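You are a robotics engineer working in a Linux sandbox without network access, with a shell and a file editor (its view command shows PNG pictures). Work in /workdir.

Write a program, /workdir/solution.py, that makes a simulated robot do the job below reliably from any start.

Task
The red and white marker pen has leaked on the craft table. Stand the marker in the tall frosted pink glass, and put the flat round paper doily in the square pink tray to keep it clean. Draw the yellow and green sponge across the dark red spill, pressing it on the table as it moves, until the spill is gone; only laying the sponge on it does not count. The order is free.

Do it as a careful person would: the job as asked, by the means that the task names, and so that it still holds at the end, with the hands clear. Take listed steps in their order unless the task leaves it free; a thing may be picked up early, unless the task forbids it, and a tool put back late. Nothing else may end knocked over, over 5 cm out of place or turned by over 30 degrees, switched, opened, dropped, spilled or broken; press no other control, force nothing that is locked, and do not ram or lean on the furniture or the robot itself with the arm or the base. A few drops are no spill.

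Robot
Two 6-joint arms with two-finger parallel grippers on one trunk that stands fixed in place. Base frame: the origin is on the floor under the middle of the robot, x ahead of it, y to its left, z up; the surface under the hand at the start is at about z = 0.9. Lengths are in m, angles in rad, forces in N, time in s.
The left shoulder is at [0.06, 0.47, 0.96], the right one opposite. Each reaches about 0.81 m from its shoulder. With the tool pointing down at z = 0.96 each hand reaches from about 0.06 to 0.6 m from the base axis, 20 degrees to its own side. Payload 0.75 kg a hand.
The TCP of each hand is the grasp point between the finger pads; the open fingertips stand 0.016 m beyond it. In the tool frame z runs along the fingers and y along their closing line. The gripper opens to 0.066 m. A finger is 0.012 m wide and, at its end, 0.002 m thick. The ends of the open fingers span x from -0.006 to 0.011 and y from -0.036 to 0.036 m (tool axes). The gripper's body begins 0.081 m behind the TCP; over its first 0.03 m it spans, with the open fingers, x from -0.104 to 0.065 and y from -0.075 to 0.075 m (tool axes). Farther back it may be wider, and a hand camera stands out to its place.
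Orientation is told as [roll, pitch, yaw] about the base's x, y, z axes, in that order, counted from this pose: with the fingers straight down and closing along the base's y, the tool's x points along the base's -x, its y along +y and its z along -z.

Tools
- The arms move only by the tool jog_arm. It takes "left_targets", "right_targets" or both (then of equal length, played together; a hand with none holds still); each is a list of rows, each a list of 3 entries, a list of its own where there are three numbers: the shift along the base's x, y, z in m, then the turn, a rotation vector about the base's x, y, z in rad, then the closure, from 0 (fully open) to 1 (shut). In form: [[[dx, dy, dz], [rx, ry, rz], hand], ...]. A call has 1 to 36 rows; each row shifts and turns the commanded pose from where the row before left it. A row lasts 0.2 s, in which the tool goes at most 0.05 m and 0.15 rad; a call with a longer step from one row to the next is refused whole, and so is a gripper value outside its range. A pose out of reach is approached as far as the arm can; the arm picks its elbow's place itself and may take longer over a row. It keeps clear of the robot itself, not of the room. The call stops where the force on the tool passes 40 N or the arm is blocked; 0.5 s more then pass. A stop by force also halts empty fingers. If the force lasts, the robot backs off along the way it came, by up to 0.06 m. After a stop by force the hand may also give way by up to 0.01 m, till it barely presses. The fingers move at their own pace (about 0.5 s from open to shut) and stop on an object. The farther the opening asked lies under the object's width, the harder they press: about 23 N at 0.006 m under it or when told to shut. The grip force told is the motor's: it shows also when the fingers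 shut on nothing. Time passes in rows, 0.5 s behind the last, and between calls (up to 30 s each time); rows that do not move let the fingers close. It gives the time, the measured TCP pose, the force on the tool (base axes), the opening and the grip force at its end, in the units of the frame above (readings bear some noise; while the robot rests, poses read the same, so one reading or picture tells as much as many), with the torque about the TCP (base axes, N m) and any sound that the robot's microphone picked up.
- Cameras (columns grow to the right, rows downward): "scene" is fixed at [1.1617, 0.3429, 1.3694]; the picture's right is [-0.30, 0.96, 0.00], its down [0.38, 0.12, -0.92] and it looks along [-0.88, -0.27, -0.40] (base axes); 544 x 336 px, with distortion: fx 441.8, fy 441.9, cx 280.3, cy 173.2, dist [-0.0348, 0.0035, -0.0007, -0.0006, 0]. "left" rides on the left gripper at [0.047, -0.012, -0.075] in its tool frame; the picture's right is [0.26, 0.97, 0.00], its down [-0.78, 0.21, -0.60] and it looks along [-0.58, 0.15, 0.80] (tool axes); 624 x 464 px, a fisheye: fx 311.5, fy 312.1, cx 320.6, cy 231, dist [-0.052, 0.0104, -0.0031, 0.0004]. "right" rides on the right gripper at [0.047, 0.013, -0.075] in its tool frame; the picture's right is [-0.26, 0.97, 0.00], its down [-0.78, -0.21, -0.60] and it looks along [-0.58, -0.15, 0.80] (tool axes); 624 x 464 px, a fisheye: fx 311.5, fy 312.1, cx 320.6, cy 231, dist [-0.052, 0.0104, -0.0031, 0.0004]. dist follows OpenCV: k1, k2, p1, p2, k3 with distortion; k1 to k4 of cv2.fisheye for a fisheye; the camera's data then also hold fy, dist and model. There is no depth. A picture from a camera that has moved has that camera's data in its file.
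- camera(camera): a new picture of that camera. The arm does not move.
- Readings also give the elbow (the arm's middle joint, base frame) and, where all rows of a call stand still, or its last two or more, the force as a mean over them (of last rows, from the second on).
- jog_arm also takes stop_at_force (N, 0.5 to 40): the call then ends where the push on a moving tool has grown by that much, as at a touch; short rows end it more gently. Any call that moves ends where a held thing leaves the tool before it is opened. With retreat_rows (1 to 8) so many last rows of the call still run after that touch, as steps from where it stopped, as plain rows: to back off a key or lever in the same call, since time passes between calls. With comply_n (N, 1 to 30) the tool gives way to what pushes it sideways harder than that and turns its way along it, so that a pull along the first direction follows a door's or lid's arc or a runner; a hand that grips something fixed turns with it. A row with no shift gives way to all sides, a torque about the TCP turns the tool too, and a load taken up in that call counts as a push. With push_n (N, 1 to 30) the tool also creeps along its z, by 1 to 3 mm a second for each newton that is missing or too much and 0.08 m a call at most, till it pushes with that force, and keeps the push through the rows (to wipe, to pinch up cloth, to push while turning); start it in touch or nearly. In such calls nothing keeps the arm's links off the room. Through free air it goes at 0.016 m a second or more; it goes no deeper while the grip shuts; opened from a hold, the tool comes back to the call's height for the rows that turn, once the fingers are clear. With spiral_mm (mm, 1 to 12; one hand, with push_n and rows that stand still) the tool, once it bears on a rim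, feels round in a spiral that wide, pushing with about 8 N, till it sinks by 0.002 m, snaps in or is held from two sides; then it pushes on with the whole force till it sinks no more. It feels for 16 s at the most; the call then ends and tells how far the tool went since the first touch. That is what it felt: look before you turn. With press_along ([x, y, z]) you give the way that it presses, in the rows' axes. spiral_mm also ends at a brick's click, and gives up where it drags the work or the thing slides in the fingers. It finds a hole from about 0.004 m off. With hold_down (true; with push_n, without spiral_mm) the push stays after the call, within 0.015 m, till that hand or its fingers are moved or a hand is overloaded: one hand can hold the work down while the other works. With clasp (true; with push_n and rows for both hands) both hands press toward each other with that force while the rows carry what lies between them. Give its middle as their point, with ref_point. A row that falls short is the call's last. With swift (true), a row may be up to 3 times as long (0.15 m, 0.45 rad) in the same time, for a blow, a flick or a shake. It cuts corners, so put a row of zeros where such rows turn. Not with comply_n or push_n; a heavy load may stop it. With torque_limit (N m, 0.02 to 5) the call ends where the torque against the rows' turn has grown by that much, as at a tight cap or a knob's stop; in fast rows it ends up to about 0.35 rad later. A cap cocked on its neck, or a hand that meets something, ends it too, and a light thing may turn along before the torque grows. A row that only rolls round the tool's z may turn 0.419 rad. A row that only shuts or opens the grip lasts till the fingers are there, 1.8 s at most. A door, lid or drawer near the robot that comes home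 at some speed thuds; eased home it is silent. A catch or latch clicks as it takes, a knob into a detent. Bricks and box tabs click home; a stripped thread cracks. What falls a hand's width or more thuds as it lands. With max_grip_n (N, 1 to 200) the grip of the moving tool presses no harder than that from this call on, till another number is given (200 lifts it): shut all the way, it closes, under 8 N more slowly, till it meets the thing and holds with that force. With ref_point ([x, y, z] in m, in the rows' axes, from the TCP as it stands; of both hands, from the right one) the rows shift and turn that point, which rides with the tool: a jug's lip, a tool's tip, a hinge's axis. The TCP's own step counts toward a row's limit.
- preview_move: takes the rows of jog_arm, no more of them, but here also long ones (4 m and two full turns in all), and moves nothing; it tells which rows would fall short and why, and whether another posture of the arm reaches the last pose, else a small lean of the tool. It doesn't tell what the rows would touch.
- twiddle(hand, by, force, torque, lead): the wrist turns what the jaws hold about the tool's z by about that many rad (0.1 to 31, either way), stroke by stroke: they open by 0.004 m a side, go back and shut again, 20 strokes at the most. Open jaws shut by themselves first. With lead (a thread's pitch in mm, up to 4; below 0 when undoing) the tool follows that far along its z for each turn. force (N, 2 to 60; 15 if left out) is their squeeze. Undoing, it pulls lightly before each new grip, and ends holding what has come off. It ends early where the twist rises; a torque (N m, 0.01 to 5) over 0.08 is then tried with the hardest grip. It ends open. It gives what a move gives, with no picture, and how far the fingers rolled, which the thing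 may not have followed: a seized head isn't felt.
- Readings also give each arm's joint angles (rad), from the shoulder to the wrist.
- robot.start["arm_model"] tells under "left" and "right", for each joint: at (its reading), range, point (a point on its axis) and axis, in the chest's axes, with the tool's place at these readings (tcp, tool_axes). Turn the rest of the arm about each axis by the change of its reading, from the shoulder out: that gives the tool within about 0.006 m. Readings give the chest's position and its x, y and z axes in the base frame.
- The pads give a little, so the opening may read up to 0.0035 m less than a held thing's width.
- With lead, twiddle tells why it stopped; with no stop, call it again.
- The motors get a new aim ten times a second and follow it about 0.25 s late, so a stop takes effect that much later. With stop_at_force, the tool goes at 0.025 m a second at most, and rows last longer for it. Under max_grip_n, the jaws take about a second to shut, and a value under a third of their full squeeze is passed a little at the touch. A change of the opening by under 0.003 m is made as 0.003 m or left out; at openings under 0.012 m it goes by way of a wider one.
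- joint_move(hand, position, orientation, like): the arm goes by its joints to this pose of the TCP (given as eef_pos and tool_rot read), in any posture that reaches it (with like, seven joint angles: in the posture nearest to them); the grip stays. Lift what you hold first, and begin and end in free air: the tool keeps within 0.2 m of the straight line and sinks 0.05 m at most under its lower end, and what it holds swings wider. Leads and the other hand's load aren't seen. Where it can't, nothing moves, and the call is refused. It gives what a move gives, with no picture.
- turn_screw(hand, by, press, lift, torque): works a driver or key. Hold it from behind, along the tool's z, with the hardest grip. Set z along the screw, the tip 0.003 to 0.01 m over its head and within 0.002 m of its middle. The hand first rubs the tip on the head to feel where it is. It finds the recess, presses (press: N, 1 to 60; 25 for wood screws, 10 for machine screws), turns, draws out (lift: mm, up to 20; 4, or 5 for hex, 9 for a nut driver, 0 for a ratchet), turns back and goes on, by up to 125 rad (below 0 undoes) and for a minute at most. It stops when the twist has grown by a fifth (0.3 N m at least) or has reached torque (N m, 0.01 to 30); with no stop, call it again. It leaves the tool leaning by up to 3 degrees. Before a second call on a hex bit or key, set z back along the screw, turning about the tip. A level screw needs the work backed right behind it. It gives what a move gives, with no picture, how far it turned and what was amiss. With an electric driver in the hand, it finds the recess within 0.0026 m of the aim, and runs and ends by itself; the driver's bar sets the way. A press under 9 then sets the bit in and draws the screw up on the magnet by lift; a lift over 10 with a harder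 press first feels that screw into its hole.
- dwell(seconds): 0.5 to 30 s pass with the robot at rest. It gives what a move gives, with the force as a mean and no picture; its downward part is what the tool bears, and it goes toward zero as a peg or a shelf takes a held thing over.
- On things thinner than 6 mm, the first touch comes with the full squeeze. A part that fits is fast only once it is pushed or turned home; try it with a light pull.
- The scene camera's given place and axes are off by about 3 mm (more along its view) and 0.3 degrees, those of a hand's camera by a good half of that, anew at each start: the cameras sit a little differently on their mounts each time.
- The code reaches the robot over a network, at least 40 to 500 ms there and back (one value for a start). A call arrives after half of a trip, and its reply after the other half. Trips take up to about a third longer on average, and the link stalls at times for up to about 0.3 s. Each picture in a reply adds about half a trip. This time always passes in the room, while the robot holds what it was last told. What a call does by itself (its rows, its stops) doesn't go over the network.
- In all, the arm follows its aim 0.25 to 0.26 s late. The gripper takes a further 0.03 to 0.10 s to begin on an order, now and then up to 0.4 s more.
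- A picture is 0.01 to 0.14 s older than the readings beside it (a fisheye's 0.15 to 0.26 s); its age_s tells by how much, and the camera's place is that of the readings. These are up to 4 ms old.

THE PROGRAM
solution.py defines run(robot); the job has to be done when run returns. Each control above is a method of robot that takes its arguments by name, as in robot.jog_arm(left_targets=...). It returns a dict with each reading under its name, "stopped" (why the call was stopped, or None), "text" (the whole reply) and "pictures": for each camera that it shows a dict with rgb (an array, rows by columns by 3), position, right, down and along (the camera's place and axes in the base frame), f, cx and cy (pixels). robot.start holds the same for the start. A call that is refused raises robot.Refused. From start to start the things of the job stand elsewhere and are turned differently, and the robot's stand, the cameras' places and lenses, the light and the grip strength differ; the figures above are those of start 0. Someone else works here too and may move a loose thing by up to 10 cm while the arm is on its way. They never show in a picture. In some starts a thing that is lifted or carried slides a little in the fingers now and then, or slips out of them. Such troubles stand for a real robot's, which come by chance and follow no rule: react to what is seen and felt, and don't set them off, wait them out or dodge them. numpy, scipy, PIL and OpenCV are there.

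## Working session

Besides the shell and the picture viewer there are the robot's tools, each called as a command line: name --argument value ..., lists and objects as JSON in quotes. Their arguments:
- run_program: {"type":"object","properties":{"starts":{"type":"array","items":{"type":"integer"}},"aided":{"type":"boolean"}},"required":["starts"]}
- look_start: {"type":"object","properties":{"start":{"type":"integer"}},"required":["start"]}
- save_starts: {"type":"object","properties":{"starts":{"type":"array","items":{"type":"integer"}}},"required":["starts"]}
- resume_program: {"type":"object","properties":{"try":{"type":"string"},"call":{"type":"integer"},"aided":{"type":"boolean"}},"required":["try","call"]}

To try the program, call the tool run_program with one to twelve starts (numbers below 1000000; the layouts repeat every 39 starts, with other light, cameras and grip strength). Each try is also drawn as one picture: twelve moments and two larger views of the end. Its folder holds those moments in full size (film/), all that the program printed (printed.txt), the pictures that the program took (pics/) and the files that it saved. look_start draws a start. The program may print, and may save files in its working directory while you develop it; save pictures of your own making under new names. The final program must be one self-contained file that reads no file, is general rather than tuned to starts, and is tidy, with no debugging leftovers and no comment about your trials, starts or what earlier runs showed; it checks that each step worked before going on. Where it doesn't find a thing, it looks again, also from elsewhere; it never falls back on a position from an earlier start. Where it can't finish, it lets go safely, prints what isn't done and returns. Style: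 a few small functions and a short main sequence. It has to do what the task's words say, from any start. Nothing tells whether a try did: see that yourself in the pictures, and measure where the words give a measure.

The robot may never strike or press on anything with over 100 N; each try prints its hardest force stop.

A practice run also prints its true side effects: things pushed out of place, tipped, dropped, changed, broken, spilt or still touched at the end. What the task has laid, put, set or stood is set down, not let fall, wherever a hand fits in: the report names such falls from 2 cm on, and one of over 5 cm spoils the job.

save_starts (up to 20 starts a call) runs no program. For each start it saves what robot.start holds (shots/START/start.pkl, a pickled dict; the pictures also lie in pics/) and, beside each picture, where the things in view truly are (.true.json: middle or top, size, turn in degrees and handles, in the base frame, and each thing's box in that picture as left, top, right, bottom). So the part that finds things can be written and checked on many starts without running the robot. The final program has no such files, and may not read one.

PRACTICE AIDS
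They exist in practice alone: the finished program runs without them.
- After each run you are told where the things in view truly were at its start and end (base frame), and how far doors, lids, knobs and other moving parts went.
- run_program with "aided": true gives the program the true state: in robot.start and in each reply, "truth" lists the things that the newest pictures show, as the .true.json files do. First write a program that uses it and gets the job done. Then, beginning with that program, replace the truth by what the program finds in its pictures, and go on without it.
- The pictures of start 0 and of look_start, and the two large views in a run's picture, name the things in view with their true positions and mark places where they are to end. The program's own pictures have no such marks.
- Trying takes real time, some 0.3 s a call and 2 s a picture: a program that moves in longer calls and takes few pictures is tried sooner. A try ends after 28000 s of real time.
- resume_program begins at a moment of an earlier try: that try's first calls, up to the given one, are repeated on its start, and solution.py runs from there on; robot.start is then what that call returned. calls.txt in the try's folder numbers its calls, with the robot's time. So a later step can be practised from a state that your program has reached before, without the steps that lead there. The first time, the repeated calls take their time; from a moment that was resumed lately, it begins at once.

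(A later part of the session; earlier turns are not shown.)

```bash
cd /workdir; cat src/b_find.py
```

```text
# ---------------------------------------------------------------- finding things

def ramp(value, low, high):
    return np.clip((value - low) / (high - low), 0, 1)


def colours(rgb):
    """How much each pixel belongs to each kind of surface, from 0 to 1."""
    smooth = cv2.GaussianBlur(rgb.astype(np.float32), (0, 0), 0.8) + 5
    red, yellow = np.log(smooth[..., 0] / smooth[..., 1]), np.log(smooth[..., 1] / smooth[..., 2])
    tint, lit = yellow - red, ramp(smooth[..., 0], 80, 120)
    wood = ramp(tint, 0.05, 0.17) * ramp(red, -0.15, -0.05) * lit
    neutral = ramp(red, 0.32, 0.2) * ramp(red, -0.15, -0.05) * lit
    inky = ramp(yellow - 0.5 * red, -0.14, -0.06)
    detail = np.abs(np.log(smooth[..., 1] / cv2.GaussianBlur(smooth[..., 1], (0, 0), 1.8)))
    return {"wood": wood,
            "green": ramp(red, -0.05, -0.25) * ramp(yellow, 0.08, 0.2),
            "red": ramp(red, 0.3, 0.55) * (1 - inky),
            "rosy": ramp(red, 0.18, 0.33) * ramp(tint, 0.05, -0.03),
            "ink": ramp(red, 0.3, 0.42) * inky * ramp(smooth[..., 1], 150, 120),
            "pink": ramp(red, 0.08, 0.2) * ramp(tint, 0.05, -0.03) * lit,
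            "white": ramp(np.log(np.abs(red) + 0.012), -0.8, -4.4) * lit,
            "lace": ramp(cv2.GaussianBlur(detail, (0, 0), 2), 0.004, 0.01),
            "pale": neutral * ramp(tint, 0.17, 0.05),
            "frosted": neutral * ramp(tint / np.median(np.r_[tint[wood > 0.9], 0.25]), 0.8, 0.25)}


def evidence(views, kind, points):
    """Whether the pictures show that kind of surface at these points: 1 yes, -1 no, 0 not seen."""
    total, weights = 0.0, 0.02
    for view in views:
        if view.colours is None:
            view.colours = colours(view.rgb)
        sight = view.pose()[0] - points
        steep = np.clip(sight[..., 2] / np.linalg.norm(sight, axis=2), 0, 1)
        weight = view.sample(view.free, points) * steep ** 3
        total, weights = total + weight * (2 * view.sample(view.colours[kind], points) - 1), weights + weight
    return total / weights


def line(start, end, count=8):
    return np.linspace(start, end, count)


def ring(radius, count=24):
    return radius * np.array([toward(a)[:2] for a in np.linspace(0, 2 * np.pi, count, endpoint=False)])


def box(half_length, half_width):
    """Points on the straight sides of a rectangle."""
    half = np.concatenate([line((-0.7 * half_length, half_width), (0.7 * half_length, half_width), 6),
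                           line((half_length, -0.7 * half_width), (half_length, 0.7 * half_width), 6)])
    return np.concatenate([half, -half])


# What each thing looks like: (kind of surface, height over the table, weight, points in its own axes).
LOOKS = {
    "marker": [("red", 0.009, 1.5, line((0.03, 0), (0.064, 0))), ("pale", 0.009, 1, line((-0.05, 0), (0.018, 0))),
               ("red", 0.009, 0.3, line((-0.064, 0), (-0.061, 0), 2)),
               ("wood", 0.009, -1, box(0.065, 0.006)), ("wood", 0.009, 1.5, box(0.071, 0.012))],
    "sponge": [("green", 0.029, 1, box(0.042, 0.027)), ("green", 0.029, 0.5, box(0.025, 0.012)),
               ("green", 0.029, -1, box(0.048, 0.033))],
    "tray": [("pink", 0.021, 1, box(0.096, 0.096)), ("wood", 0.021, -0.5, box(0.096, 0.096)),
             ("pink", 0.021, -1, box(0.104, 0.104)), ("wood", 0.004, -0.5, box(0.05, 0.05))],
    "doily": [("pale", 0, 1, ring(0.077, 36)), ("pale", 0, 0.5, ring(0.045)), ("wood", 0, 1.5, ring(0.087, 36))],
    "glass": [("frosted", z, sign * weight, ring(radius - sign * 0.002)) for sign in (1, -1)
              for z, radius, weight in ((0.003, 0.02, 1), (0.06, 0.023, 1), (0.115, 0.026, 3))],
    "laid doily": [("lace", 0.004, 1, ring(0.058)), ("lace", 0.004, 1, ring(0.07)), ("lace", 0.004, -2, ring(0.02)),
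                   ("white", 0.004, 3, ring(0.075, 36)), ("white", 0.004, -3, ring(0.087, 36))],
    "standing marker": [("rosy", 0.138, 1, ring(0.004))],
}
SIZES = {"marker": (0.068, 0.009, 0.018, 0.005), "sponge": (0.045, 0.03, 0.032, 0.005),
         "tray": (0.1, 0.1, 0.022, 0.015), "doily": (0.085, 0.085, 0.001, 0.085),
         "glass": (0.026, 0.026, 0.115, 0.026), "standing marker": (0.015, 0.015, 0.142, 0.015)}
DOILY_RADIUS = SIZES["doily"][0]
SYMMETRY = {"marker": 2 * np.pi, "sponge": np.pi, "tray": np.pi / 2}
WORKSPACE = np.array([0.2, -0.62]), np.array([0.66, 0.56])


class Thing:
    """A thing's pose on the table; fit is the share of its looks that was found there."""

    def __init__(self, name, place, yaw=0.0, fit=1.0):
        self.name, self.place, self.yaw, self.fit = name, at_height(place, TABLE), yaw, fit

    def local(self, points):
        return (np.asarray(points) - self.place) @ turn(0, 0, self.yaw)

    def gap(self, points):
        """The distance of points from this thing, taken as an upright box with round corners."""
        half_length, half_width, height, corner = SIZES[self.name]
        local = self.local(points)
        beyond = np.abs(local[..., :2]) - (half_length - corner, half_width - corner)
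        aside = np.linalg.norm(np.maximum(beyond, 0), axis=-1) + np.minimum(beyond.max(axis=-1), 0) - corner
        above = local[..., 2] - height
        return np.where(above > 0, np.hypot(np.maximum(aside, 0), above), aside)

    def footprint(self):
        points = grid(self.place - 0.14, self.place + 0.14, 0.005).reshape(-1, 3)
        return points[self.gap(points) < 0]

    def is_near(self, other, distance, yaw):
        return np.linalg.norm(self.place - other.place) < distance and abs(self.yaw - other.yaw) < yaw


def match(name, views, low, high, covers=(), yaw=0.0, any_yaw=True):
    """The pose in this area, turned as little as may be from this yaw, at which a thing's looks best fit."""
    pitch, corner, layers = 0.002, np.array(low[:2]) - 0.14, {}
    for kind, z in {part[:2] for part in LOOKS[name]}:
        points = grid(corner, np.array(high[:2]) + 0.14, pitch, TABLE + z)
        layers[kind, z] = evidence(views, kind, points)
        for cover in covers:
            layers[kind, z][cover.gap(points) < 0.004] = 0
    parts = [(cv2.GaussianBlur(layers[kind, z], (0, 0), 1), weight, points) for kind, z, weight, points in LOOKS[name]]

    def scores(spots, yaw):
        total = 0
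        for layer, weight, points in parts:
            where = (spots[:, None] + points @ turn(0, 0, yaw)[:2, :2].T - corner) / pitch
            total += weight * ndimage.map_coordinates(layer, where.T, order=1).mean(axis=0)
        return total / sum(abs(weight) for _, weight, _ in parts)

    sweep = SYMMETRY.get(name, 0) * any_yaw
    spots = grid(low, np.array(high) + 0.001, 0.005)[..., :2].reshape(-1, 2)
    yaws = yaw + np.arange(-sweep / 2, sweep / 2 + 0.01, 0.13)
    for step, yaw_step in ((0.0015, 0.03), (0.0004, 0.008), (0, 0)):
        fits = np.array([scores(spots, yaw) for yaw in yaws])
        which, where = np.unravel_index(fits.argmax(), fits.shape)
        spot, yaw = spots[where], yaws[which]
        spots = spot + step * np.mgrid[-4:5, -4:5].reshape(2, -1).T
        yaws = yaw + yaw_step * np.arange(-4, 5) * (name in SYMMETRY)
    return Thing(name, spot, yaw, fits.max())


def ink_spots(views, low, high, covers):
    """The points of the table top in this area that are stained."""
    points = grid(low, high, 0.002)
    stained = evidence(views, "ink", points) > 0
    for cover in covers:
        stained &= cover.gap(points) > 0.015
    labels, count = ndimage.label(ndimage.binary_opening(stained))
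    return sorted((points[labels == label] for label in range(1, count + 1)), key=len, reverse=True)


def clutter(views, low, high, known):
    """The points in this area that are not bare table, leaving out the known things."""
    points = grid(low, high, 0.005)
    taken = ndimage.binary_opening(evidence(views, "wood", points) < -0.3)
    for thing in known:
        taken &= thing.gap(points) > 0.02
    return points[taken]


def near_edge(views, y):
    """The x at which the table begins."""
    points = grid((0.17, y - 0.25), (0.38, y + 0.25), 0.001)
    wood = ndimage.gaussian_filter1d(evidence(views, "wood", points).mean(axis=1), 2, order=1, mode="nearest")
    return points[wood.argmax(), 0, 0]
```

```bash
cd /workdir; cat src/c_plan.py
```

```text
# ---------------------------------------------------------------- getting about

SURE = {"marker": 0.5, "sponge": 0.5, "tray": 0.45, "doily": 0.3, "glass": 0.19}
COVERS = {"doily": ("tray", "sponge"), "glass": ("tray",)}

# A pose for the hand, the offset that it comes from, and how well it suits.
Option = namedtuple("Option", "position axes offset liking")


def bulk(arm, position, axes, load=()):
    """Balls (middles, radii) that fill the hand, its load and the forearm at this pose; the fingers come first."""
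    hand = [(0.002, sign * (arm.width() / 2 + y), z, radius) for y, z, radius in
            ((0.002, 0.01, 0.008), (0.012, -0.025, 0.016), (0.02, -0.06, 0.024)) for sign in (-1, 1)]
    hand += [(0, -0.055, -0.096, 0.022), (0, 0.055, -0.096, 0.022), (0.042, 0, -0.096, 0.028), (-0.08, 0, -0.1, 0.028),
             (-0.03, 0, -0.105, 0.032), (0, 0, -0.15, 0.045), (0, 0, -HAND, 0.045), *load]
    hand, q = np.array(hand), inverse(arm.side, position, axes)
    elbow = shoulder(arm.side) + UPPER_ARM * turn(0, 0, q[0]) @ turn(0, q[1] + ELBOW_BEND, 0) @ UP
    forearm = np.linspace(position - HAND * axes[:, 2], elbow, 5)
    return np.concatenate([position + hand[:, :3] @ axes.T, forearm]), np.r_[hand[:, 3], [0.04] * 5]


def carried(position, axes, thing, goal):
    """Where a hand that grips the thing at this pose is when the thing has come to the goal."""
    spin = turn(0, 0, goal.yaw - thing.yaw)
    return goal.place + spin @ (position - thing.place), spin @ axes


class Table:
    """The two arms, and what they have seen on the table."""

    def __init__(self, robot):
        self.left, self.right = self.arms = [Arm(robot, side) for side in SIDES]
        self.things, self.homes = {}, {}  # where the things are, and where they were when first touched
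        self.edge = self.clutter = None
        self.may_cling = True  # until the doily and the sponge have been seen apart
        self.doily_lifted = False  # from then on it may lie on the tray rather than under it
        self.spill = self.ink = None  # the points that were stained at first, and those still to be wiped

    def survey(self, lower=0.0):
        for arm in self.arms:
            arm.park()
        return [view for arm in self.arms if not arm.held for view in survey(arm, lower)]

    def study(self):
        """Calibrate the arms and find everything."""
        views = self.survey()
        if calibrate(self.arms, views) > 1:
            views += self.survey(0.02)
            if calibrate(self.arms, views) > 1:
                raise Failed("the arms could not be calibrated")
        for name in ("marker", "sponge", "tray", "glass", "doily"):
            self.things[name] = match(name, views, *WORKSPACE, self.covers(name))
        self.edge = near_edge(views, self.things["doily"].place[1])
        self.clutter = clutter(views, (self.edge + 0.015, -0.75), (0.8, 0.75), self.others())
        spots = ink_spots(views, (self.edge + 0.02, -0.5), (0.65, 0.5), self.others("glass", "doily"))
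        if not spots:
            raise Failed("the spill was not found")
        self.spill = self.ink = spots[0]

    def nearer_arm(self, point):
        return self.left if point[1] > 0 else self.right

    def other_arm(self, arm):
        return self.left if arm is self.right else self.right

    def covers(self, name):
        return [self.things[other] for other in COVERS.get(name, ())]

    def others(self, *names):
        return [thing for name, thing in self.things.items() if name not in names]

    def room(self, arm, poses, ignored=None, load=()):
        """The least gap that the arm leaves to the table and the things on it at these poses."""
        middles, radii = (np.array(part) for part in zip(*(bulk(arm, *pose, load) for pose in poses)))
        gaps = [np.min(thing.gap(middles) - radii) for thing in self.others("doily", arm.held, ignored)]
        ground = np.where(middles[..., 0] + radii > self.edge, TABLE, PLATFORM)
        return min(*gaps, np.min((middles[..., 2] - radii - ground)[:, 6:]))

    def travel(self, arm, position, axes, lowest=1.08):
        """With the other arm out of the way, go up, across as low as there is room for, and down to a pose."""
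        self.other_arm(arm).park()
        start, first = arm.pose()
        turns = np.linspace(inverse(arm.side, start, first), inverse(arm.side, position, axes), 15)
        for z in np.arange(lowest, 1.25, 0.02):
            ends = [spot if spot[2] > z else forward(arm.side, inverse(arm.side, at_height(spot, z), held, 0.75))[0]
                    for spot, held in ((start, first), (position, axes))]
            way = [(spot, forward(arm.side, q)[1]) for spot, q in zip(np.linspace(*ends, 15), turns)]
            if self.room(arm, way, load=arm.load) > 0.025:
                break
        if z > start[2] + 0.005:
            arm.move(ends[0] + 0.015 * UP, first)
        arm.move(ends[1], axes)
        if z >= position[2]:
            arm.move(position, axes)

    def looks(self, arm, point):
        """Pictures that show this point past the fingers, each from another side."""
        radial = bearing(point - shoulder(arm.side))
        for aside, least in ((0.0, -0.2), (0.8, 0.1), (-0.8, 0.1)):
            for lean, distance in itertools.product(np.arange(least, 0.8, 0.1), (0.3, 0.27, 0.33)):
                axes = attitude(radial + aside, lean)
                position = point - axes @ (0.047 - 0.2 * distance, 0, distance - 0.075)
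                if ease(arm.side, position, axes) > 0.1 and position[2] > 1.08:
                    self.travel(arm, position, axes)
                    yield arm.look()
                    break

    def refit(self, name, views, reach):
        """The best fit for the thing in these pictures, within that reach of its last place."""
        last = self.things[name]
        thing = match(name, views, last.place - reach, last.place + reach, self.covers(name), last.yaw, reach > 0)
        dev("fit", thing, len(views), reach)
        return thing

    def find(self, arm, name, least=1):
        """Look for the thing where it was, from several sides if need be, and then on the whole table."""
        for again in (False, True):
            if again:
                self.things[name] = match(name, self.survey(), *WORKSPACE, self.covers(name), self.things[name].yaw)
            views = []
            for view in self.looks(arm, self.things[name].place + UP * SIZES[name][2] / 2):
                views.append(view)
                if len(views) >= least and (thing := self.refit(name, views, 0.13)).fit > SURE[name]:
                    self.things[name] = thing
                    return thing
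        raise Failed(f"the {name} was not found")

    def rate(self, arm, options, ignored=None):
        """The worth of the option that suits, is easy to reach and leaves room on the way in; and that option."""
        def worth(position, axes, offset, liking):
            slack = min(ease(arm.side, position, axes), ease(arm.side, position + offset, axes))
            way = [(position + step, axes) for step in (0 * offset, offset / 2, offset, offset + 0.05 * UP)]
            room = self.room(arm, way, ignored) if slack > 0 else 0
            return liking + min(slack, 0.25) + 20 * min(room, 0.025) if room > 0.004 else -np.inf

        return max([(-np.inf, None)] + [(worth(*option), option) for option in options], key=lambda entry: entry[0])

    def best(self, arm, options, ignored=None):
        worth, option = self.rate(arm, options, ignored)
        if not option:
            raise Failed(f"the {arm.side} hand has no way to get there")
        dev("best", round(worth, 2), option.position, option.axes[:, 2].round(2))
        return option

    def free_place(self, name, suits):
        """The nearest place for this thing that suits and lies on bare table."""
        thing = self.things[name]
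        for distance, heading in itertools.product(np.arange(0.02, 0.3, 0.015), np.arange(16) * np.pi / 8):
            goal = Thing(name, thing.place + distance * toward(heading), thing.yaw)
            if (goal.place[0] > min(self.edge + SIZES[name][0], thing.place[0] - 0.001)
                    and goal.gap(self.clutter).min() > 0.005
                    and all(other.gap(goal.footprint()).min() > 0.02 for other in self.others(name, "doily"))
                    and suits(goal)):
                return goal
        raise Failed(f"there is no free place for the {name}")

    def approach(self, arm, name, options):
        """Stop short of the best of the thing's options, following it if it has been moved; returns that pose."""
        false_alarm = np.inf  # the fit of a close look that seemed poor though the thing had not been moved
        for _ in range(4):
            thing = self.things[name]
            position, axes, offset, _ = self.best(arm, options(thing), name)
            self.travel(arm, position + offset, axes)
            views = [arm.look()]
            here, around = self.refit(name, views, 0), self.refit(name, views, 0.05)
            if here.fit > min(max(around.fit - 0.03, SURE[name] / 2), 0.8 * false_alarm):
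                if name in ("glass", "sponge") and here.fit > SURE[name]:
                    self.things[name] = here
                return carried(position, axes, thing, self.things[name])
            false_alarm = here.fit if self.find(arm, name).is_near(thing, 0.008, 0.1) else np.inf
        raise Failed(f"the {name} was not where it had been seen")

    def let_go(self, arm, opening=FULL_OPENING):
        """Open the fingers, and note where the thing they held has got to."""
        if arm.held:
            (start, first), (position, axes), thing = arm.source, arm.pose(), self.things[arm.held]
            spin = axes @ first.T
            turned = angle(toward(thing.yaw), spin @ toward(thing.yaw))
            self.things[arm.held] = Thing(arm.held, position + spin @ (thing.place - start), thing.yaw + turned)
        arm.held, arm.load = None, []
        arm.open(opening)

    def clear_hands(self):
        """Put back whatever a hand still holds, and take the arms away."""
        for arm in self.arms:
            if arm.held and arm.holding():
                self.travel(arm, arm.source[0] + 0.03 * UP, arm.source[1], lowest=0.96)
                arm.settle(*arm.source, within=0.005, step=0.01)
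            if not arm.parked:
                self.let_go(arm, min(arm.width() + 0.025, FULL_OPENING))
                if arm.pose()[0][2] < 1.06:
                    arm.shift(-0.06 * arm.pose()[1][:, 2])
                arm.open()
                arm.park()
```

```bash
cd /workdir; cat src/d_steps.py
```

```text
# ---------------------------------------------------------------- picking up and setting down

OPENINGS = {"marker": 0.045, "tray": 0.035}  # before and after the grip


def marker_grips(marker, behind=0.0):
    """Grips so far behind the marker's middle, leaning toward either end."""
    for end, askew, lean in itertools.product((0, 1), (0, -0.12, 0.12, -0.25, 0.25), np.arange(0.15, 0.9, 0.1)):
        axes = attitude(marker.yaw + end * np.pi + askew, lean)
        position = marker.place - behind * toward(marker.yaw + end * np.pi) - axes @ (0.003, 0, FINGERTIP - 0.008)
        position[2] = TABLE + 0.003 - (axes @ (0.011, 0, FINGERTIP))[2]
        yield Option(position, axes, -0.06 * axes[:, 2], -0.05 * end - 1.2 * abs(askew) - 0.4 * abs(lean - 0.45))


def tray_grips(tray, doily):
    """Pinches on a wall, best on the doily's side: lifted there, the tray does not drag the doily along."""
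    for side, along, lean in itertools.product(range(4), (-1, 1), (0.0, 0.15, 0.3, 0.45)):
        out = tray.yaw + side * np.pi / 2
        axes = attitude(out + along * np.pi / 2, lean)
        position = tray.place + 0.096 * toward(out) + 0.008 * UP - axes @ (0.011, 0, FINGERTIP)
        facing = toward(out) @ toward(bearing(doily.place - tray.place))
        yield Option(position, axes, 0.07 * UP, min(facing, 0.6) - 0.2 * lean)


def pick(table, arm, name, grips):
    """Close the fingers on a thing, by the best of its grips."""
    table.find(arm, name)
    arm.open(OPENINGS[name])
    position, axes = table.approach(arm, name, grips)
    arm.settle(position + 0.025 * UP, axes, within=0.002)
    if table.refit(name, [arm.look()], 0).fit < 0.05:
        raise Failed(f"the {name} is no longer under the fingers")
    arm.settle(position, axes, step=0.01)
    thing, (half_length, half_width, height, _) = table.things[name], SIZES[name]
    table.homes.setdefault(name, thing)
    spine = line(half_width - half_length, half_length - half_width, 11)[:, None] * toward(thing.yaw)
    arm.take(name, thing.place + height / 2 * UP + spine, min(half_width, 0.03))


def set_down(table, arm, goal):
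    position, axes = carried(*arm.source, table.things[arm.held], goal)
    if arm.held == "tray":
        arm.settle(arm.source[0] + 0.014 * UP, within=0.004, step=0.01)
    else:
        table.travel(arm, position + 0.03 * UP, axes, lowest=0.96)
    arm.settle(position + 0.014 * UP, axes, within=0.004, step=0.015)
    arm.settle(position, axes, step=0.01)
    table.let_go(arm, OPENINGS[arm.held])
    arm.shift(0.07 * UP)
    arm.open()


def move_thing(table, name, goal):
    """Set a thing at another place, with the arm that does it best."""
    def grips(arm, thing):
        options = marker_grips(thing) if name == "marker" else tray_grips(thing, table.things["doily"])
        return [grip for grip in options if ease(arm.side, *carried(grip.position, grip.axes, thing, goal)) > 0]

    arm = max(table.arms, key=lambda each: table.rate(each, grips(each, table.things[name]), name)[0])
    pick(table, arm, name, lambda thing: grips(arm, thing))
    set_down(table, arm, goal)
    if not table.find(arm, name).is_near(goal, 0.03, 0.35):
        raise Failed(f"the {name} did not stay where it was set")


def tray_home(table):
    """Put the tray back where it was, if it has been handled."""
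    if "tray" in table.homes and not table.find(table.left, "tray").is_near(table.homes["tray"], 0.03, 0.35):
        move_thing(table, "tray", table.homes["tray"])


# ---------------------------------------------------------------- the marker

PEN_HALF, PEN_GRIP = 0.0675, 0.054  # from the pen's middle to its ends, and to where it is gripped
GLASS_TOP, GLASS_FLOOR = TABLE + 0.115, TABLE + 0.009

# A held pen in the tool's axes: its free end, and the way from the fingers to that end.
Pen = namedtuple("Pen", "tip way")


def end_grips(marker):
    return marker_grips(marker, PEN_GRIP)


def pen_in_hand(table, arm):
    """See by its red ends and pale barrel how the pen sits in the fingers, in which it may have swung or slid."""
    view, marker, (start, first), (position, axes) = arm.look(), table.things["marker"], arm.source, arm.pose()
    capward = -np.sign(marker.local(start)[0])
    pivot = first.T @ (marker.place + 0.009 * UP - PEN_GRIP * capward * toward(marker.yaw) - start) * (1, 0, 1)
    swings, slides = np.mgrid[-0.4:1.3:0.01, -0.014:0.02:0.001].reshape(2, -1, 1)
    ways = Rotation.from_rotvec(swings * (0, 1, 0)).apply(first.T @ toward(bearing(np.cross(first[:, 1], UP))))
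    middles, faces = pivot + (PEN_GRIP + slides) * ways, np.cross((0, 1, 0), ways)
    faces *= np.sign(faces @ (view.mount[0] - pivot))[:, None]

    # Marks along the side that faces the camera and past its end, then one on the gripped end and one beside it.
    marks = np.arange(-0.0665, 0.085, 0.002)
    parts = [marks > PEN_HALF, (capward * marks > 0.024) | (capward * marks < -0.059), True]
    rosy, pale = np.r_[np.select(parts, (-0.5, 1, -0.25)), 4, -4], np.r_[np.select(parts, (-0.2, 0, 0.25)), 0, 0]
    along, across = np.r_[marks, -PEN_HALF, -PEN_HALF], np.r_[np.full(len(marks), 0.007), -0.006, -0.012]
    points = middles[:, None] + along[:, None] * ways[:, None] + across[:, None] * faces[:, None]
    shares = colours(view.rgb)
    shares["rosy"] = cv2.morphologyEx(shares["rosy"], cv2.MORPH_CLOSE, np.ones((1, 15)))  # across streaks of glare
    red, white = (2 * view.sample(shares[kind], position + points @ axes.T) - 1 for kind in ("rosy", "frosted"))
    fits = (red @ rosy + np.minimum(white, -red) @ pale) / np.abs([rosy, pale]).sum()
    best = np.argmax(fits - 0.15 * swings[:, 0] ** 2)
    pen = Pen(middles[best] + PEN_HALF * ways[best], ways[best])
    dev("pen", round(fits[best], 2), swings[best].round(2), slides[best].round(3), "mid", position + axes @ middles[best], (axes @ pen.way).round(2), dev_truth("marker"))
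    if fits[best] < 0.45 or not arm.holding():
        raise Failed("the marker is not seen in the hand")
    arm.load = [(*(pen.tip - back * pen.way), 0.012) for back in line(0.007, 0.128, 11)]
    return pen


def upright(heading, pen):
    """Tool axes at which the held pen points straight down."""
    return attitude(heading, np.arctan2(pen.way[2], -pen.way[0]) - np.pi / 2)


def insertions(glass, pen):
    """Poses with the pen in the glass; on the way in, the glass shows in the gap between the fingers."""
    for heading in np.arange(0, 2 * np.pi, 0.2):
        axes = upright(heading, pen)
        position = at_height(glass.place, GLASS_FLOOR + 0.006) - axes @ pen.tip
        offset = 0.125 * UP + 0.04 * axes[:, 1] - 0.04 * toward(heading)
        yield Option(position, axes, offset, min(ease("right", position + offset, axes), 0.4))


def hang_over_glass(table, arm):
    """Bring the held pen upright over the glass; returns the pose at which it is in."""
    pen = pen_in_hand(table, arm)
    _, axes = table.approach(arm, "glass", lambda glass: insertions(glass, pen))
    heading, mouth = bearing(np.cross(axes[:, 1], UP)), at_height(table.things["glass"].place, GLASS_TOP + 0.015)
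    for _ in range(4):
        aimed, axes = pen, upright(heading, pen)
        if ease(arm.side, mouth - axes @ pen.tip, axes) < -0.05:
            break
        arm.settle(mouth - axes @ pen.tip, axes, within=0.002)
        pen = pen_in_hand(table, arm)
        if np.linalg.norm(pen.tip - aimed.tip) < 0.004:
            return at_height(mouth, GLASS_FLOOR + 0.006) - axes @ pen.tip, axes
        arm.shift(0.03 * UP)
    raise Failed("the marker does not hold still in the fingers")


def marker_stands(table, arm):
    """Whether the marker's red end shows just above the glass from two sides; from a third it may glare."""
    place, sightings = table.things["glass"].place, 0
    for view in table.looks(arm, place + 0.08 * UP):
        top = match("standing marker", [view], place - 0.015, place + 0.015)
        dev("top", top)
        sightings += top.fit > 0.3
        if sightings == 2:
            table.things["marker"] = Thing("standing marker", place)
            return True
    return False


def lift_marker(table, arm):
    """Raise the marker a little, and bring it in from the table's edge, over which it could fall."""
    arm.shift(0.05 * UP)
    start, axes = arm.pose()
    for inside, aside in itertools.product((0.14, 0.1, 0.06), (0, 0.04, -0.04, 0.08, -0.08)):
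        spot = np.array([table.edge + inside, start[1] + aside, start[2]])
        way = [(place, axes) for place in line(start, spot)]
        if spot[0] > start[0] and ease(arm.side, spot, axes) > 0.1 and table.room(arm, way[2:], load=arm.load) > 0.02:
            arm.move(spot + 0.01 * UP, step=0.025)
            break


def stand_marker(table):
    arm = table.right
    if table.things["glass"].gap(table.things["marker"].place) < 0.06 and marker_stands(table, arm):
        return
    if table.rate(arm, end_grips(table.things["marker"]), "marker")[0] < 0.25:
        handy = table.free_place("marker", lambda goal: table.rate(arm, end_grips(goal), "marker")[0] > 0.5)
        move_thing(table, "marker", handy)
    table.find(arm, "glass", least=2)
    pick(table, arm, "marker", end_grips)
    lift_marker(table, arm)
    position, axes = hang_over_glass(table, arm)
    position[2] = max(position[2], GLASS_TOP + 0.018)
    arm.settle(position + 0.06 * UP, axes, within=0.004)
    arm.settle(position, axes, within=0.004)
    table.let_go(arm, 0.04)
    arm.shift(-0.05 * axes[:, 2] + 0.03 * UP)
    arm.shift(0.06 * UP)
    arm.open()
    if not marker_stands(table, arm):
        raise Failed("the marker does not stand in the glass")


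# ---------------------------------------------------------------- the sponge and the spill

FINGER_GAP = 0.026  # between the fingertips that press on the sponge
RUB = 0.04  # how far the sponge is to travel over each bit of ink


def waypoints(start, goal, pitch):
    count = int(np.linalg.norm(goal.place - start.place) / pitch) + 2
    places, yaws = np.linspace(start.place, goal.place, count), np.linspace(start.yaw, goal.yaw, count)
    return [Thing(start.name, place, yaw) for place, yaw in zip(places, yaws)]


def paired(table):
    """Whether the sponge lies on the doily, which may then cling to it."""
    return table.may_cling and table.things["sponge"].gap(table.things["doily"].place) < DOILY_RADIUS + 0.005


def trailing(table, pose):
    """Where a doily that clings to the sponge is when the sponge has come to this pose."""
    return Thing("doily", carried(table.things["doily"].place, np.eye(3), table.things["sponge"], pose)[0])


def train(table, pose):
    return [pose, trailing(table, pose)] if paired(table) else [pose]


def way_is_free(table, sponge, goal):
    """Whether the sponge can go straight to the goal, pushing nothing aside and taking the doily over no ink."""
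    def gaps(things):
        points = np.concatenate([thing.footprint() for thing in things])
        return ([other.gap(points).min() - 0.012 for other in table.others(*(thing.name for thing in things))]
                + [doily.gap(table.ink).min(initial=1) - 0.003 for doily in things[1:]])

    least = np.minimum(np.subtract(gaps(train(table, sponge)), 0.001), 0)
    return all(np.all(gaps(train(table, pose)) >= least) for pose in waypoints(sponge, goal, 0.03)[:0:-1])


def sponge_presses(table, arm, sponge, goal):
    """Poses from which two fingertips draw the sponge to the goal; pressed behind its middle, it does not roll."""
    spot = sponge.place - 0.025 * toward(bearing(goal.place - sponge.place) - (goal.yaw - sponge.yaw) / 2)
    for heading, lean in itertools.product(sponge.yaw + np.arange(24) * np.pi / 12, (0.15, 0.3, 0.45, 0.6, 0.75)):
        axes = attitude(heading, lean)
        tips = spot + np.outer((-1, 1), (FINGER_GAP / 2 + 0.002) * axes[:, 1])
        if sponge.gap(tips).max() < -0.003 and tips[:, 0].min() > table.edge + 0.008:
            position = spot + 0.0255 * UP - axes @ (0.009, 0, FINGERTIP)
            poses = [carried(position, axes, sponge, pose) for pose in waypoints(sponge, goal, 0.03)]
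            slack = min(ease(arm.side, *pose) for pose in (poses[-1], poses[len(poses) // 2]))
            if slack > 0.05 and table.room(arm, poses, "sponge") > 0.008:
                yield Option(position, axes, 0.05 * UP, min(slack, 0.25) - 0.3 * lean)


def drawing_arm(table, sponge, goal):
    """The arm that can best draw the sponge straight to the goal, if either can."""
    if not way_is_free(table, sponge, goal):
        return None
    worths = [table.rate(arm, sponge_presses(table, arm, sponge, goal), "sponge")[0] for arm in table.arms]
    return table.arms[np.argmax(worths)] if max(worths) > -np.inf else None


def stroke(table, arm, goal):
    """Press the sponge on the table and draw it to the goal; returns the poses that it was seen to go between."""
    arm.open()
    position, axes = table.approach(arm, "sponge", lambda sponge: sponge_presses(table, arm, sponge, goal))
    sponge = table.things["sponge"]
    table.homes.setdefault("sponge", sponge)
    if not way_is_free(table, sponge, goal):
        return sponge, sponge
    arm.open(FINGER_GAP)
    arm.settle(position + 0.025 * UP, axes, within=0.002)
    arm.settle(position, axes, within=0.002, step=0.008)
    for pose in waypoints(sponge, goal, 0.025)[1:]:
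        arm.move(*carried(position, axes, sponge, pose), step=0.012)
        dev("drag", pose.place[:2].round(3), dev_truth("sponge"))
    arm.shift(0.06 * UP)
    arm.open()
    moved = {thing.name: thing for thing in train(table, goal)}
    table.things.update(moved)
    table.find(arm, "sponge")
    if "doily" in moved:
        table.find(table.nearer_arm(moved["doily"].place), "doily")
    return sponge, table.things["sponge"]


def draw_sponge(table, goal):
    """Draw the sponge to the goal, straight or round a corner."""
    for _ in range(5):
        sponge = table.things["sponge"]
        if sponge.is_near(goal, 0.015, 0.3):
            return
        aside = toward(bearing(goal.place - sponge.place) + np.pi / 2)
        corners = [Thing("sponge", (sponge.place + goal.place) / 2 + distance * sign * aside, goal.yaw)
                   for distance in (0.03, 0.06, 0.09, 0.13) for sign in (1, -1)]
        for stop in (goal, *(corner for corner in corners if corner.place[0] > table.edge + 0.05)):
            arm = drawing_arm(table, sponge, stop)
            if arm and (stop is goal or drawing_arm(table, stop, goal)):
                stroke(table, arm, stop)
                break
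        else:
            raise Failed("there is no way to draw the sponge along")
    raise Failed("the sponge does not follow the fingers")


def sponge_home(table):
    """Draw the sponge back to where it was, but not over the table's edge."""
    if "sponge" in table.homes:
        home = table.homes["sponge"]
        table.find(table.nearer_arm(table.things["sponge"].place), "sponge")
        inward = np.clip(table.edge + 0.01 - home.footprint()[:, 0].min(), 0, 0.02)
        draw_sponge(table, Thing("sponge", home.place + (inward, 0, 0), home.yaw))


def rubbing(start, goal, points):
    """How far the sponge travels over each of these points on a stroke."""
    covered = [pose.gap(points) < -0.007 for pose in waypoints(start, goal, 0.01)]
    return np.mean(covered, axis=0) * np.linalg.norm(goal.place - start.place)


def best_stroke(table, ink, wanted):
    """The arm and the goal of the stroke that gives the ink most of the rubbing it wants, and can be undone."""
    sponge = table.things["sponge"]
    home = table.homes.get("sponge", sponge)
    yaw = home.yaw + sum(angle(doily.place - home.place, doily.place - table.spill.mean(axis=0))
                         for doily in train(table, home)[1:])  # a doily that clings is kept behind the sponge
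    places = grid(ink.min(axis=0) - 0.06, ink.max(axis=0) + 0.06, 0.015).reshape(-1, 3)
    goals = [Thing("sponge", place, yaw) for place in places if place[0] > table.edge + 0.05]

    def worth(goal):
        gain = np.minimum(rubbing(sponge, goal, ink), wanted).sum() / wanted.sum()
        return gain - 0.3 * np.linalg.norm(goal.place - sponge.place) if gain else -1

    for goal in sorted(goals, key=worth, reverse=True):
        arm = drawing_arm(table, sponge, goal)
        if arm and drawing_arm(table, goal, sponge):
            return arm, goal
    raise Failed("there is no way to draw the sponge to the spill")


def stains(table):
    """The points round the spill's place that show ink, looked at from two sides."""
    low, high = table.spill.min(axis=0), table.spill.max(axis=0)
    views = list(itertools.islice(table.looks(table.nearer_arm(low + high), (low + high) / 2), 2))
    spots = ink_spots(views, low - 0.05, high + 0.05, table.others("glass", "doily"))
    dev("stains", [(len(s), s.mean(axis=0)[:2].round(3).tolist()) for s in spots])
    return np.concatenate([np.zeros((0, 3)), *spots])


def wipe_spill(table):
    """Draw the sponge to and fro until it has passed over all the ink, take it away, and look."""
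    table.find(table.nearer_arm(table.things["sponge"].place), "sponge")
    table.ink = ink = stains(table)[::3]
    wanted = np.full(len(ink), RUB)
    for _ in range(8):
        if len(table.ink):
            wanted = np.maximum(wanted - rubbing(*stroke(table, *best_stroke(table, ink, wanted)), ink), 0)
            table.ink = ink[wanted > RUB / 2]
    sponge_home(table)
    if len(stains(table)):
        raise Failed("some of the spill is left")


def tidy_up(table):
    tray_home(table)
    sponge_home(table)
```

```bash
cd /workdir; cat src/e_doily.py src/x_main.py src/z_log.py
```

```text
# ---------------------------------------------------------------- the doily

INSIDE_EDGE = 0.042  # how far from the table's edge the doily's middle is to lie for the pinch


def sideways(heading, pitch):
    """Tool axes with the fingers one above the other, pointing to the heading and down by the pitch."""
    return attitude(heading, np.pi / 2 - pitch, np.pi / 2)


def edge_pinches(place, edge):
    """Pinches on the part of a doily at this place that hangs over the table's edge."""
    for heading in line(-0.5, 0.5, 11):
        axes = sideways(heading, 0.25)
        tips = place - toward(heading) * (place[0] - edge + 0.012 + 0.01 * abs(heading)) / np.cos(heading)
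        position, offset = tips - FINGERTIP * axes[:, 2], -0.055 * toward(heading)
        if min(ease("left", position + step, axes) for step in (offset, 0.1 * UP)) > 0.1:
            yield Option(position, axes, offset, -0.3 * abs(heading))


def doily_route(table):
    """Points on a way from the doily to the table's edge: one that needs little cleared away, and is short."""
    doily, home = table.things["doily"], table.homes.get("tray", table.things["tray"])

    def worth(way):
        gaps = {name: thing.gap(way).min() - DOILY_RADIUS for name, thing in table.things.items()}
        return (min(gaps["glass"], gaps["marker"], 0.03), min(home.gap(way[-1]) - DOILY_RADIUS, 0.015),
                int(gaps["sponge"] > 0.012) + int(gaps["tray"] > 0.012), -np.linalg.norm(way[-1] - way[0]))

    ends = [np.array([table.edge + INSIDE_EDGE, y, TABLE]) for y in np.arange(-0.15, 0.3, 0.01)]
    return max((np.linspace(doily.place, end, 12) for end in ends if any(edge_pinches(end, table.edge))), key=worth)


def doily_presses(spot, by):
    """Poses with the fingertips on this spot of the doily, from which they can slide it by that much."""
    radial = bearing(spot + by / 2 - shoulder("left"))
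    for askew, lean in itertools.product((0, -0.5, 0.5), (0.0, 0.15, 0.3, 0.45, 0.6)):
        axes = attitude(radial + askew, lean)
        position = spot - axes @ (0.011, 0, FINGERTIP)
        if ease("left", position + by, axes) > 0.1:
            yield Option(position, axes, -0.06 * axes[:, 2], -0.3 * lean - 0.1 * abs(askew))


def slide(arm, position, axes, by):
    """Bear on what lies under this pose with the fingers shut, and slide it along."""
    arm.open(0)
    arm.settle(position + 0.006 * UP, axes)
    for _ in range(4):
        if arm.pressure() < 15:
            arm.shift(-0.0045 * UP)
    for _ in range(2):
        arm.shift(at_height(position + by - arm.pose()[0], 0), step=0.012)
    arm.shift(0.07 * UP)
    arm.open()


def slide_doily(table, goal):
    planned = table.things["doily"]
    position, axes = table.approach(table.left, "doily", lambda doily: doily_presses(doily.place, goal - doily.place))
    if table.things["doily"].is_near(planned, 0.02, 1):
        slide(table.left, position, axes, goal - table.things["doily"].place)
        table.things["doily"] = Thing("doily", goal)


def clear_of(places, thing, margin):
    """Whether a doily at these places keeps that far from the thing."""
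    return np.min(thing.gap(places)) > DOILY_RADIUS + margin


def free_doily(table):
    """Draw the sponge off the doily, unless a tug shows that the doily clings to it."""
    while paired(table):
        spot = table.find(table.left, "doily").place
        if not clear_of(spot, table.find(table.left, "tray"), 0.004):
            move_thing(table, "tray", table.free_place("tray", lambda goal: clear_of(spot, goal, 0.03)))
        sponge = table.things["sponge"]
        off = table.free_place("sponge", lambda goal: goal.gap(spot) > sponge.gap(spot) + 0.02
                               and drawing_arm(table, sponge, goal))
        before, after = stroke(table, drawing_arm(table, sponge, off), off)
        if after.gap(spot) < before.gap(spot) + 0.012:
            raise Failed("the sponge does not follow the fingers")
        if paired(table) and after.gap(table.things["doily"].place) < before.gap(spot) + 0.006:
            print("The doily clings to the sponge: the two are moved together, and the sponge stays on the tray's rim")
            table.homes["sponge"] = after
            return
    table.may_cling = False


def doily_to_edge(table):
    """Clear a way and slide the doily along it, until it hangs over the table's edge."""
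    for _ in range(8):
        doily = table.find(table.left, "doily")
        if doily.place[0] < table.edge + INSIDE_EDGE + 0.012 and any(edge_pinches(doily.place, table.edge)):
            return
        tray, sponge = table.find(table.left, "tray"), table.things["sponge"]
        route = doily_route(table)
        dev("route", route[-1])
        if not clear_of(route, tray, 0.004):
            move_thing(table, "tray", table.free_place("tray", lambda goal: clear_of(route, goal, 0.015)))
        elif not clear_of(route, sponge, 0.004):
            draw_sponge(table, table.free_place("sponge", lambda goal: clear_of(route, goal, 0.025)
                                                and drawing_arm(table, sponge, goal)))
        else:
            slide_doily(table, route[-1])
    raise Failed("the doily could not be slid to the table's edge")


def pinch(table, arm, options, opening):
    """Bring the open fingers over and under what hangs over the edge; returns how far the doily's middle lies ahead."""
    arm.open(opening)
    position, axes, offset, _ = table.best(arm, options, "sponge" if paired(table) else None)
    table.travel(arm, position + offset + 0.05 * UP, axes)
    for share in (1, 0.7, 0.4, 0):
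        arm.settle(position + share * offset, axes, within=0.004 if share else 0.003)
    return np.linalg.norm((table.things["doily"].place - position - FINGERTIP * axes[:, 2])[:2])


def disc(middle, *directions):
    """Points that fill a doily which lies along these two directions."""
    return middle + np.concatenate([ring(radius, int(500 * radius)) for radius in (0.08, 0.055, 0.03)]) @ directions


def pick_doily(table, arm):
    ahead = pinch(table, arm, edge_pinches(table.find(arm, "doily").place, table.edge), 0.045)
    position, axes = arm.pose()
    arm.take("doily", disc(position + (FINGERTIP + ahead) * axes[:, 2], axes[:, 0], axes[:, 2]), 0.007)
    table.doily_lifted = True
    arm.shift(0.07 * UP + 0.016 * toward(bearing(axes[:, 2])))
    return ahead


def layings(tray, ahead):
    """Poses at which the held doily slopes down onto the middle of the tray."""
    for askew in np.arange(0.15, 2.2, 0.15):
        heading = bearing(tray.place - shoulder("left")) + askew
        axes = sideways(heading, 0.7)
        position = tray.place - ahead * toward(heading) + 0.022 * UP - FINGERTIP * axes[:, 2]
        yield Option(position, axes, 0.13 * UP, -0.1 * abs(askew - 1.1))


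def lay_doily(table, arm, ahead):
    position, axes = table.approach(arm, "tray", lambda tray: layings(tray, ahead))
    arm.settle(position + 0.07 * UP, axes, within=0.005)
    arm.settle(position, axes, step=0.01)
    if not arm.holding():
        raise Failed("the doily has slipped out of the fingers")
    table.let_go(arm, 0.02)
    arm.shift(-0.045 * toward(bearing(axes[:, 2])) + 0.025 * UP, step=0.008)
    arm.shift(0.08 * UP)
    arm.open()


def doily_near_tray(table):
    """Whether the doily shows in or beside the tray from some side; from others it may glare."""
    for view in table.looks(table.left, table.things["tray"].place):
        tray = table.refit("tray", [view], 0.05)
        doily = match("laid doily", [view], tray.place - 0.18, tray.place + 0.18)
        dev("laid", doily, dev_doily())
        if doily.fit > (0.28 if doily.is_near(tray, 0.025, np.inf) else 0.37):
            table.things.update(tray=tray, doily=Thing("doily", doily.place))
            return True
    return False


def doily_in_tray(table):
    """Whether the doily has come down inside the tray. If it lies across a wall, it is slid in, or else off."""
    for tolerance in (0.025,) if paired(table) else (0.012, 0.014, 0.025, 0.025):
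        if not doily_near_tray(table):
            break
        tray, doily = table.things["tray"], table.things["doily"]
        if np.abs(tray.local(doily.place)).max() < tolerance:
            return True
        if clear_of(doily.place, tray, 0) or paired(table):
            break
        inward = toward(bearing(tray.place - doily.place))
        if tray.gap(doily.place) < 0:
            spot, by = doily.place + 0.055 * inward + 0.004 * UP, tray.place - doily.place
        else:
            spot, by = doily.place - 0.04 * inward, (tray.gap(doily.place) - DOILY_RADIUS - 0.03) * inward
        position, axes, offset, _ = table.best(table.left, doily_presses(spot, by), "tray")
        table.travel(table.left, position + offset, axes)
        slide(table.left, position, axes, by)
    return False


def sponge_pinches(table, sponge, depth=0.008, slack=0.1, askews=(0, -0.15, 0.15, -0.3, 0.3)):
    """Pinches, at least so deep, on a sponge that hangs over the table's edge with the doily behind it."""
    inward = bearing(trailing(table, sponge).place - sponge.place)
    for heading in inward + np.array(askews):
        axes, offset = sideways(heading, 0.25), -0.07 * toward(heading)
        tips = sponge.place - toward(inward) * (sponge.place[0] - table.edge + 0.007 + 0.01 * abs(heading)) / np.cos(inward)
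        position = tips + 0.016 * UP - FINGERTIP * axes[:, 2]
        if (abs(inward) < 0.7 and sponge.gap(tips - depth * toward(heading)) < 0
                and min(ease("left", position + step, axes) for step in (0, offset, 0.2 * UP)) > slack):
            yield Option(position, axes, offset, -abs(heading - inward))


def edge_stroke(table, sponge, home):
    """The arm and the goal of the next stroke toward the edge; a large turn is made short of it."""
    inward = trailing(table, sponge).place - sponge.place
    goals = [Thing("sponge", (table.edge + x, y), sponge.yaw + angle(inward, toward(heading)))
             for x in (0.011, 0.018) for y in np.arange(-0.1, 0.2, 0.01) for heading in line(-0.4, 0.2, 7)]
    goals.sort(key=lambda goal: np.linalg.norm(goal.place - sponge.place) + 0.05 * abs(goal.yaw - sponge.yaw))
    for goal in goals:
        if any(sponge_pinches(table, goal, 0.011, 0.48, [0])) and clear_of(trailing(table, goal).place, home, 0.02):
            for short in (0.04, 0) if abs(goal.yaw - sponge.yaw) > 0.4 else (0,):
                stop = Thing("sponge", goal.place + (short, 0, 0), goal.yaw)
                if arm := drawing_arm(table, sponge, stop):
                    return arm, stop
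    raise Failed("there is no way to draw the sponge to the table's edge")


def pair_to_edge(table):
    """Draw the sponge, and the doily with it, until the sponge hangs over the table's edge."""
    home = table.homes.get("tray", table.things["tray"])
    for _ in range(6):
        sponge, doily = (table.find(table.left, name) for name in ("sponge", "doily"))
        if not paired(table):
            raise Failed("the doily has come off the sponge")
        if any(sponge_pinches(table, sponge)) and clear_of(doily.place, home, 0.004):
            return
        stroke(table, *edge_stroke(table, sponge, home))
    raise Failed("the sponge does not follow the fingers")


def letting_down(tray, heading, ahead, askew):
    """Poses that let the doily down from the held sponge onto its far rim, then tilt the sponge off the fingers."""
    for slope, tilt in [(slope, 0.15) for slope in line(1.35, 0, 8)] + [(0, 0.55)]:
        spin = turn(0, 0, heading) @ turn(0, tilt, 0)
        rim = tray.place + turn(0, 0, heading) @ (DOILY_RADIUS * (1 - 2 * np.cos(slope)) + 0.006, 0,
                                                  DOILY_RADIUS * 2 * np.sin(slope) + 0.019)
        axes = spin @ sideways(askew, 0.25)
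        yield rim + spin @ (DOILY_RADIUS - ahead, 0, 0.016) - FINGERTIP * axes[:, 2], axes


def pair_layings(tray, ahead, askew):
    """Poses at which the held sponge lies over a corner of the tray, and the doily inside it."""
    for corner, off in itertools.product(range(4), line(-0.3, 0.3, 7)):
        way = list(letting_down(tray, tray.yaw + (corner + 0.5) * np.pi / 2 + off, ahead, askew))
        (first, axes), (last, _) = way[0], way[-2]
        slack = min(ease("left", *pose) for pose in way)
        if slack > 0:
            yield Option(last, axes, first - last + 0.02 * UP, min(slack, 0.15) - 0.7 * abs(off))


def carry_pair(table, arm):
    """Lift the sponge with the doily hanging from it, and let the doily down into the tray."""
    sponge, doily = table.things["sponge"], table.things["doily"]
    ahead = pinch(table, arm, sponge_pinches(table, sponge), FULL_OPENING)
    inward = bearing(doily.place - sponge.place)
    askew, hanging = angle(toward(inward), arm.pose()[1][:, 2]), sideways(inward, 1.1)
    middle = doily.place + DOILY_RADIUS * (hanging[:, 2] - toward(inward))
    arm.take("sponge", disc(middle, hanging[:, 2], hanging[:, 0]), 0.007, opening=0.012)
    table.doily_lifted = True
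    arm.shift(0.2 * UP)
    position, _ = table.approach(arm, "tray", lambda tray: pair_layings(tray, ahead, askew))
    tray = table.things["tray"]
    for position, axes in letting_down(tray, bearing(tray.place - position), ahead, askew):
        arm.settle(position, axes, within=0.005, step=0.012)
        dev("lower", dev_truth("sponge"), dev_doily())
    table.let_go(arm)
    dev("open", dev_truth("sponge"), dev_doily())
    table.homes.pop("sponge", None)
    table.things["doily"] = Thing("doily", tray.place)
    arm.shift(-0.05 * axes[:, 2] - 0.01 * UP, step=0.008)
    dev("back", dev_truth("sponge"), dev_doily())
    arm.shift(0.1 * UP)


def put_doily(table):
    if table.doily_lifted and doily_in_tray(table):
        return
    if paired(table):
        pair_to_edge(table)
        tray_home(table)
        carry_pair(table, table.left)
    else:
        doily_to_edge(table)
        tray_home(table)
        lay_doily(table, table.left, pick_doily(table, table.left))
    if not doily_in_tray(table):
        raise Failed("the doily does not lie in the tray")


# ---------------------------------------------------------------- the job

def attempt(table, step, what, tries=4):
    """Do a step, clearing the hands and trying again when it fails; tells whether it is done."""
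    for _ in range(tries):
        try:
            step(table)
            return True
        except (Failed, table.left.robot.Refused) as trouble:
            print(f"Could not {what}: {trouble}")
        for _ in range(3):
            try:
                table.clear_hands()
                break
            except (Failed, table.left.robot.Refused) as trouble:
                print(f"Could not clear the hands: {trouble}")
    print(f"NOT DONE: {what}")
    return False


def run(robot):
    table = Table(robot)
    if attempt(table, Table.study, "find the things on the table", tries=2):
        attempt(table, stand_marker, "stand the marker in the glass")
        attempt(table, free_doily, "take the sponge off the doily")
        steps = [(put_doily, "put the doily in the tray"), (wipe_spill, "wipe up the spill")]
        for step, what in reversed(steps) if paired(table) else steps:
            attempt(table, step, what)
        attempt(table, tidy_up, "put the tray and the sponge back")
        attempt(table, Table.clear_hands, "take the hands away")


# ---- development logging (not part of the final program)
import pickle as _pk, time as _tm
np.set_printoptions(precision=4, suppress=True, linewidth=200)
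LOG = []; TRUTH = {}; SPY = []
class Spy:
    def __init__(s, robot):
        s.r = robot; s.start = robot.start; s.Refused = robot.Refused; s.n = 0; s.arms = []; s.calls = open('moves.txt', 'w'); s.note(robot.start); SPY.append(s)
    def note(s, r):
        for t in r.get('truth', []) or []:
            o = TRUTH.get(t['name'])
            if o and t['name'] in _NAMES.values() and np.linalg.norm(np.subtract(o['centre'], t['centre'])) > 0.008 and not any(_NAMES.get(a.held) == t['name'] for a in s.arms):
                print('   # MOVED', t['name'], o['centre'], t['centre'], o.get('yaw', ''), t.get('yaw', ''), file=s.calls)
            TRUTH[t['name']] = t
    def __getattr__(s, name):
        def call(**k):
            r = getattr(s.r, name)(**k); s.n += 1; s.note(r)
            if name == 'camera':
                pic = {a: b for a, b in r['pictures'][k['camera']].items() if a != 'rgb'}
                arm = [a for a in s.arms if a.side == k['camera']]
                LOG.append(dict(n=s.n, cam=k['camera'], pic=pic, truth=dict(TRUTH), reading={a: b for a, b in arm[0].reading.items() if a != 'pictures'} if arm else None,
                                errors=[a.errors.copy() for a in s.arms], load=list(arm[0].load) if arm else [], things={k: (t.name, t.place.copy(), t.yaw) for k, t in TABLES[0].things.items()}))
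                _pk.dump(LOG, open('log.pkl', 'wb'))
                print(s.n, 'camera', k['camera'], file=s.calls, flush=True)
            elif name == 'jog_arm':
                h = 'left' if 'left_targets' in k else 'right'
                a = [a for a in s.arms if a.side == h][0]; old = a.reading; a.reading = r; p, R = a.pose(); a.reading = old
                print(s.n, h[0], f"t={r['time_s']:.1f}", len(k[h + '_targets']), p, R[:, 2].round(2), 'F', r[h + '_contact_force'], 'w', r[h + '_grip_width'], r[h + '_finger_force'],
                      r['stopped'] or '', r.get('sound', ''), file=s.calls, flush=True)
            return r
        return call
_init = Arm.__init__
def _spy_init(self, robot, side):
    _init(self, robot, side)
    if isinstance(robot, Spy): robot.arms.append(self)
Arm.__init__ = _spy_init
TABLES = []
_tinit = Table.__init__
def _spy_tinit(self, robot): _tinit(self, robot); TABLES.append(self)
Table.__init__ = _spy_tinit
if 'run' in globals():
    _run = run
    def run(robot): _run(Spy(robot))
_NAMES = {'marker': 'marker pen', 'standing marker': 'marker pen', 'sponge': 'sponge', 'tray': 'doily tray', 'doily': 'flat paper doily', 'glass': 'frosted glass'}
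def dev_truth(name):
    t = TRUTH.get(_NAMES.get(name))
    return '' if not t else f"true {t['centre']} {t.get('yaw', '')} {t.get('tilt', '')}"
def dev_doily():
    d, t = TRUTH.get('flat paper doily'), TRUTH.get('doily tray')
    return '' if not d else f"{(np.array(d['centre']) - [*t['centre'][:2], 0.9]).round(3)} top {d['top_z']} open {d['lies_open']} z {[c[2] for c in d['own_corners']]}"
def dev(what, *a):
    if a and isinstance(a[0], Thing):
        t = a[0]; a = (t.name, *a[1:], f"fit {t.fit:.2f}", t.place[:2].round(3), f"{np.degrees(t.yaw):.0f}", dev_truth(t.name))
    print('   #', what, *a, file=SPY[0].calls if SPY else None, flush=True)
```

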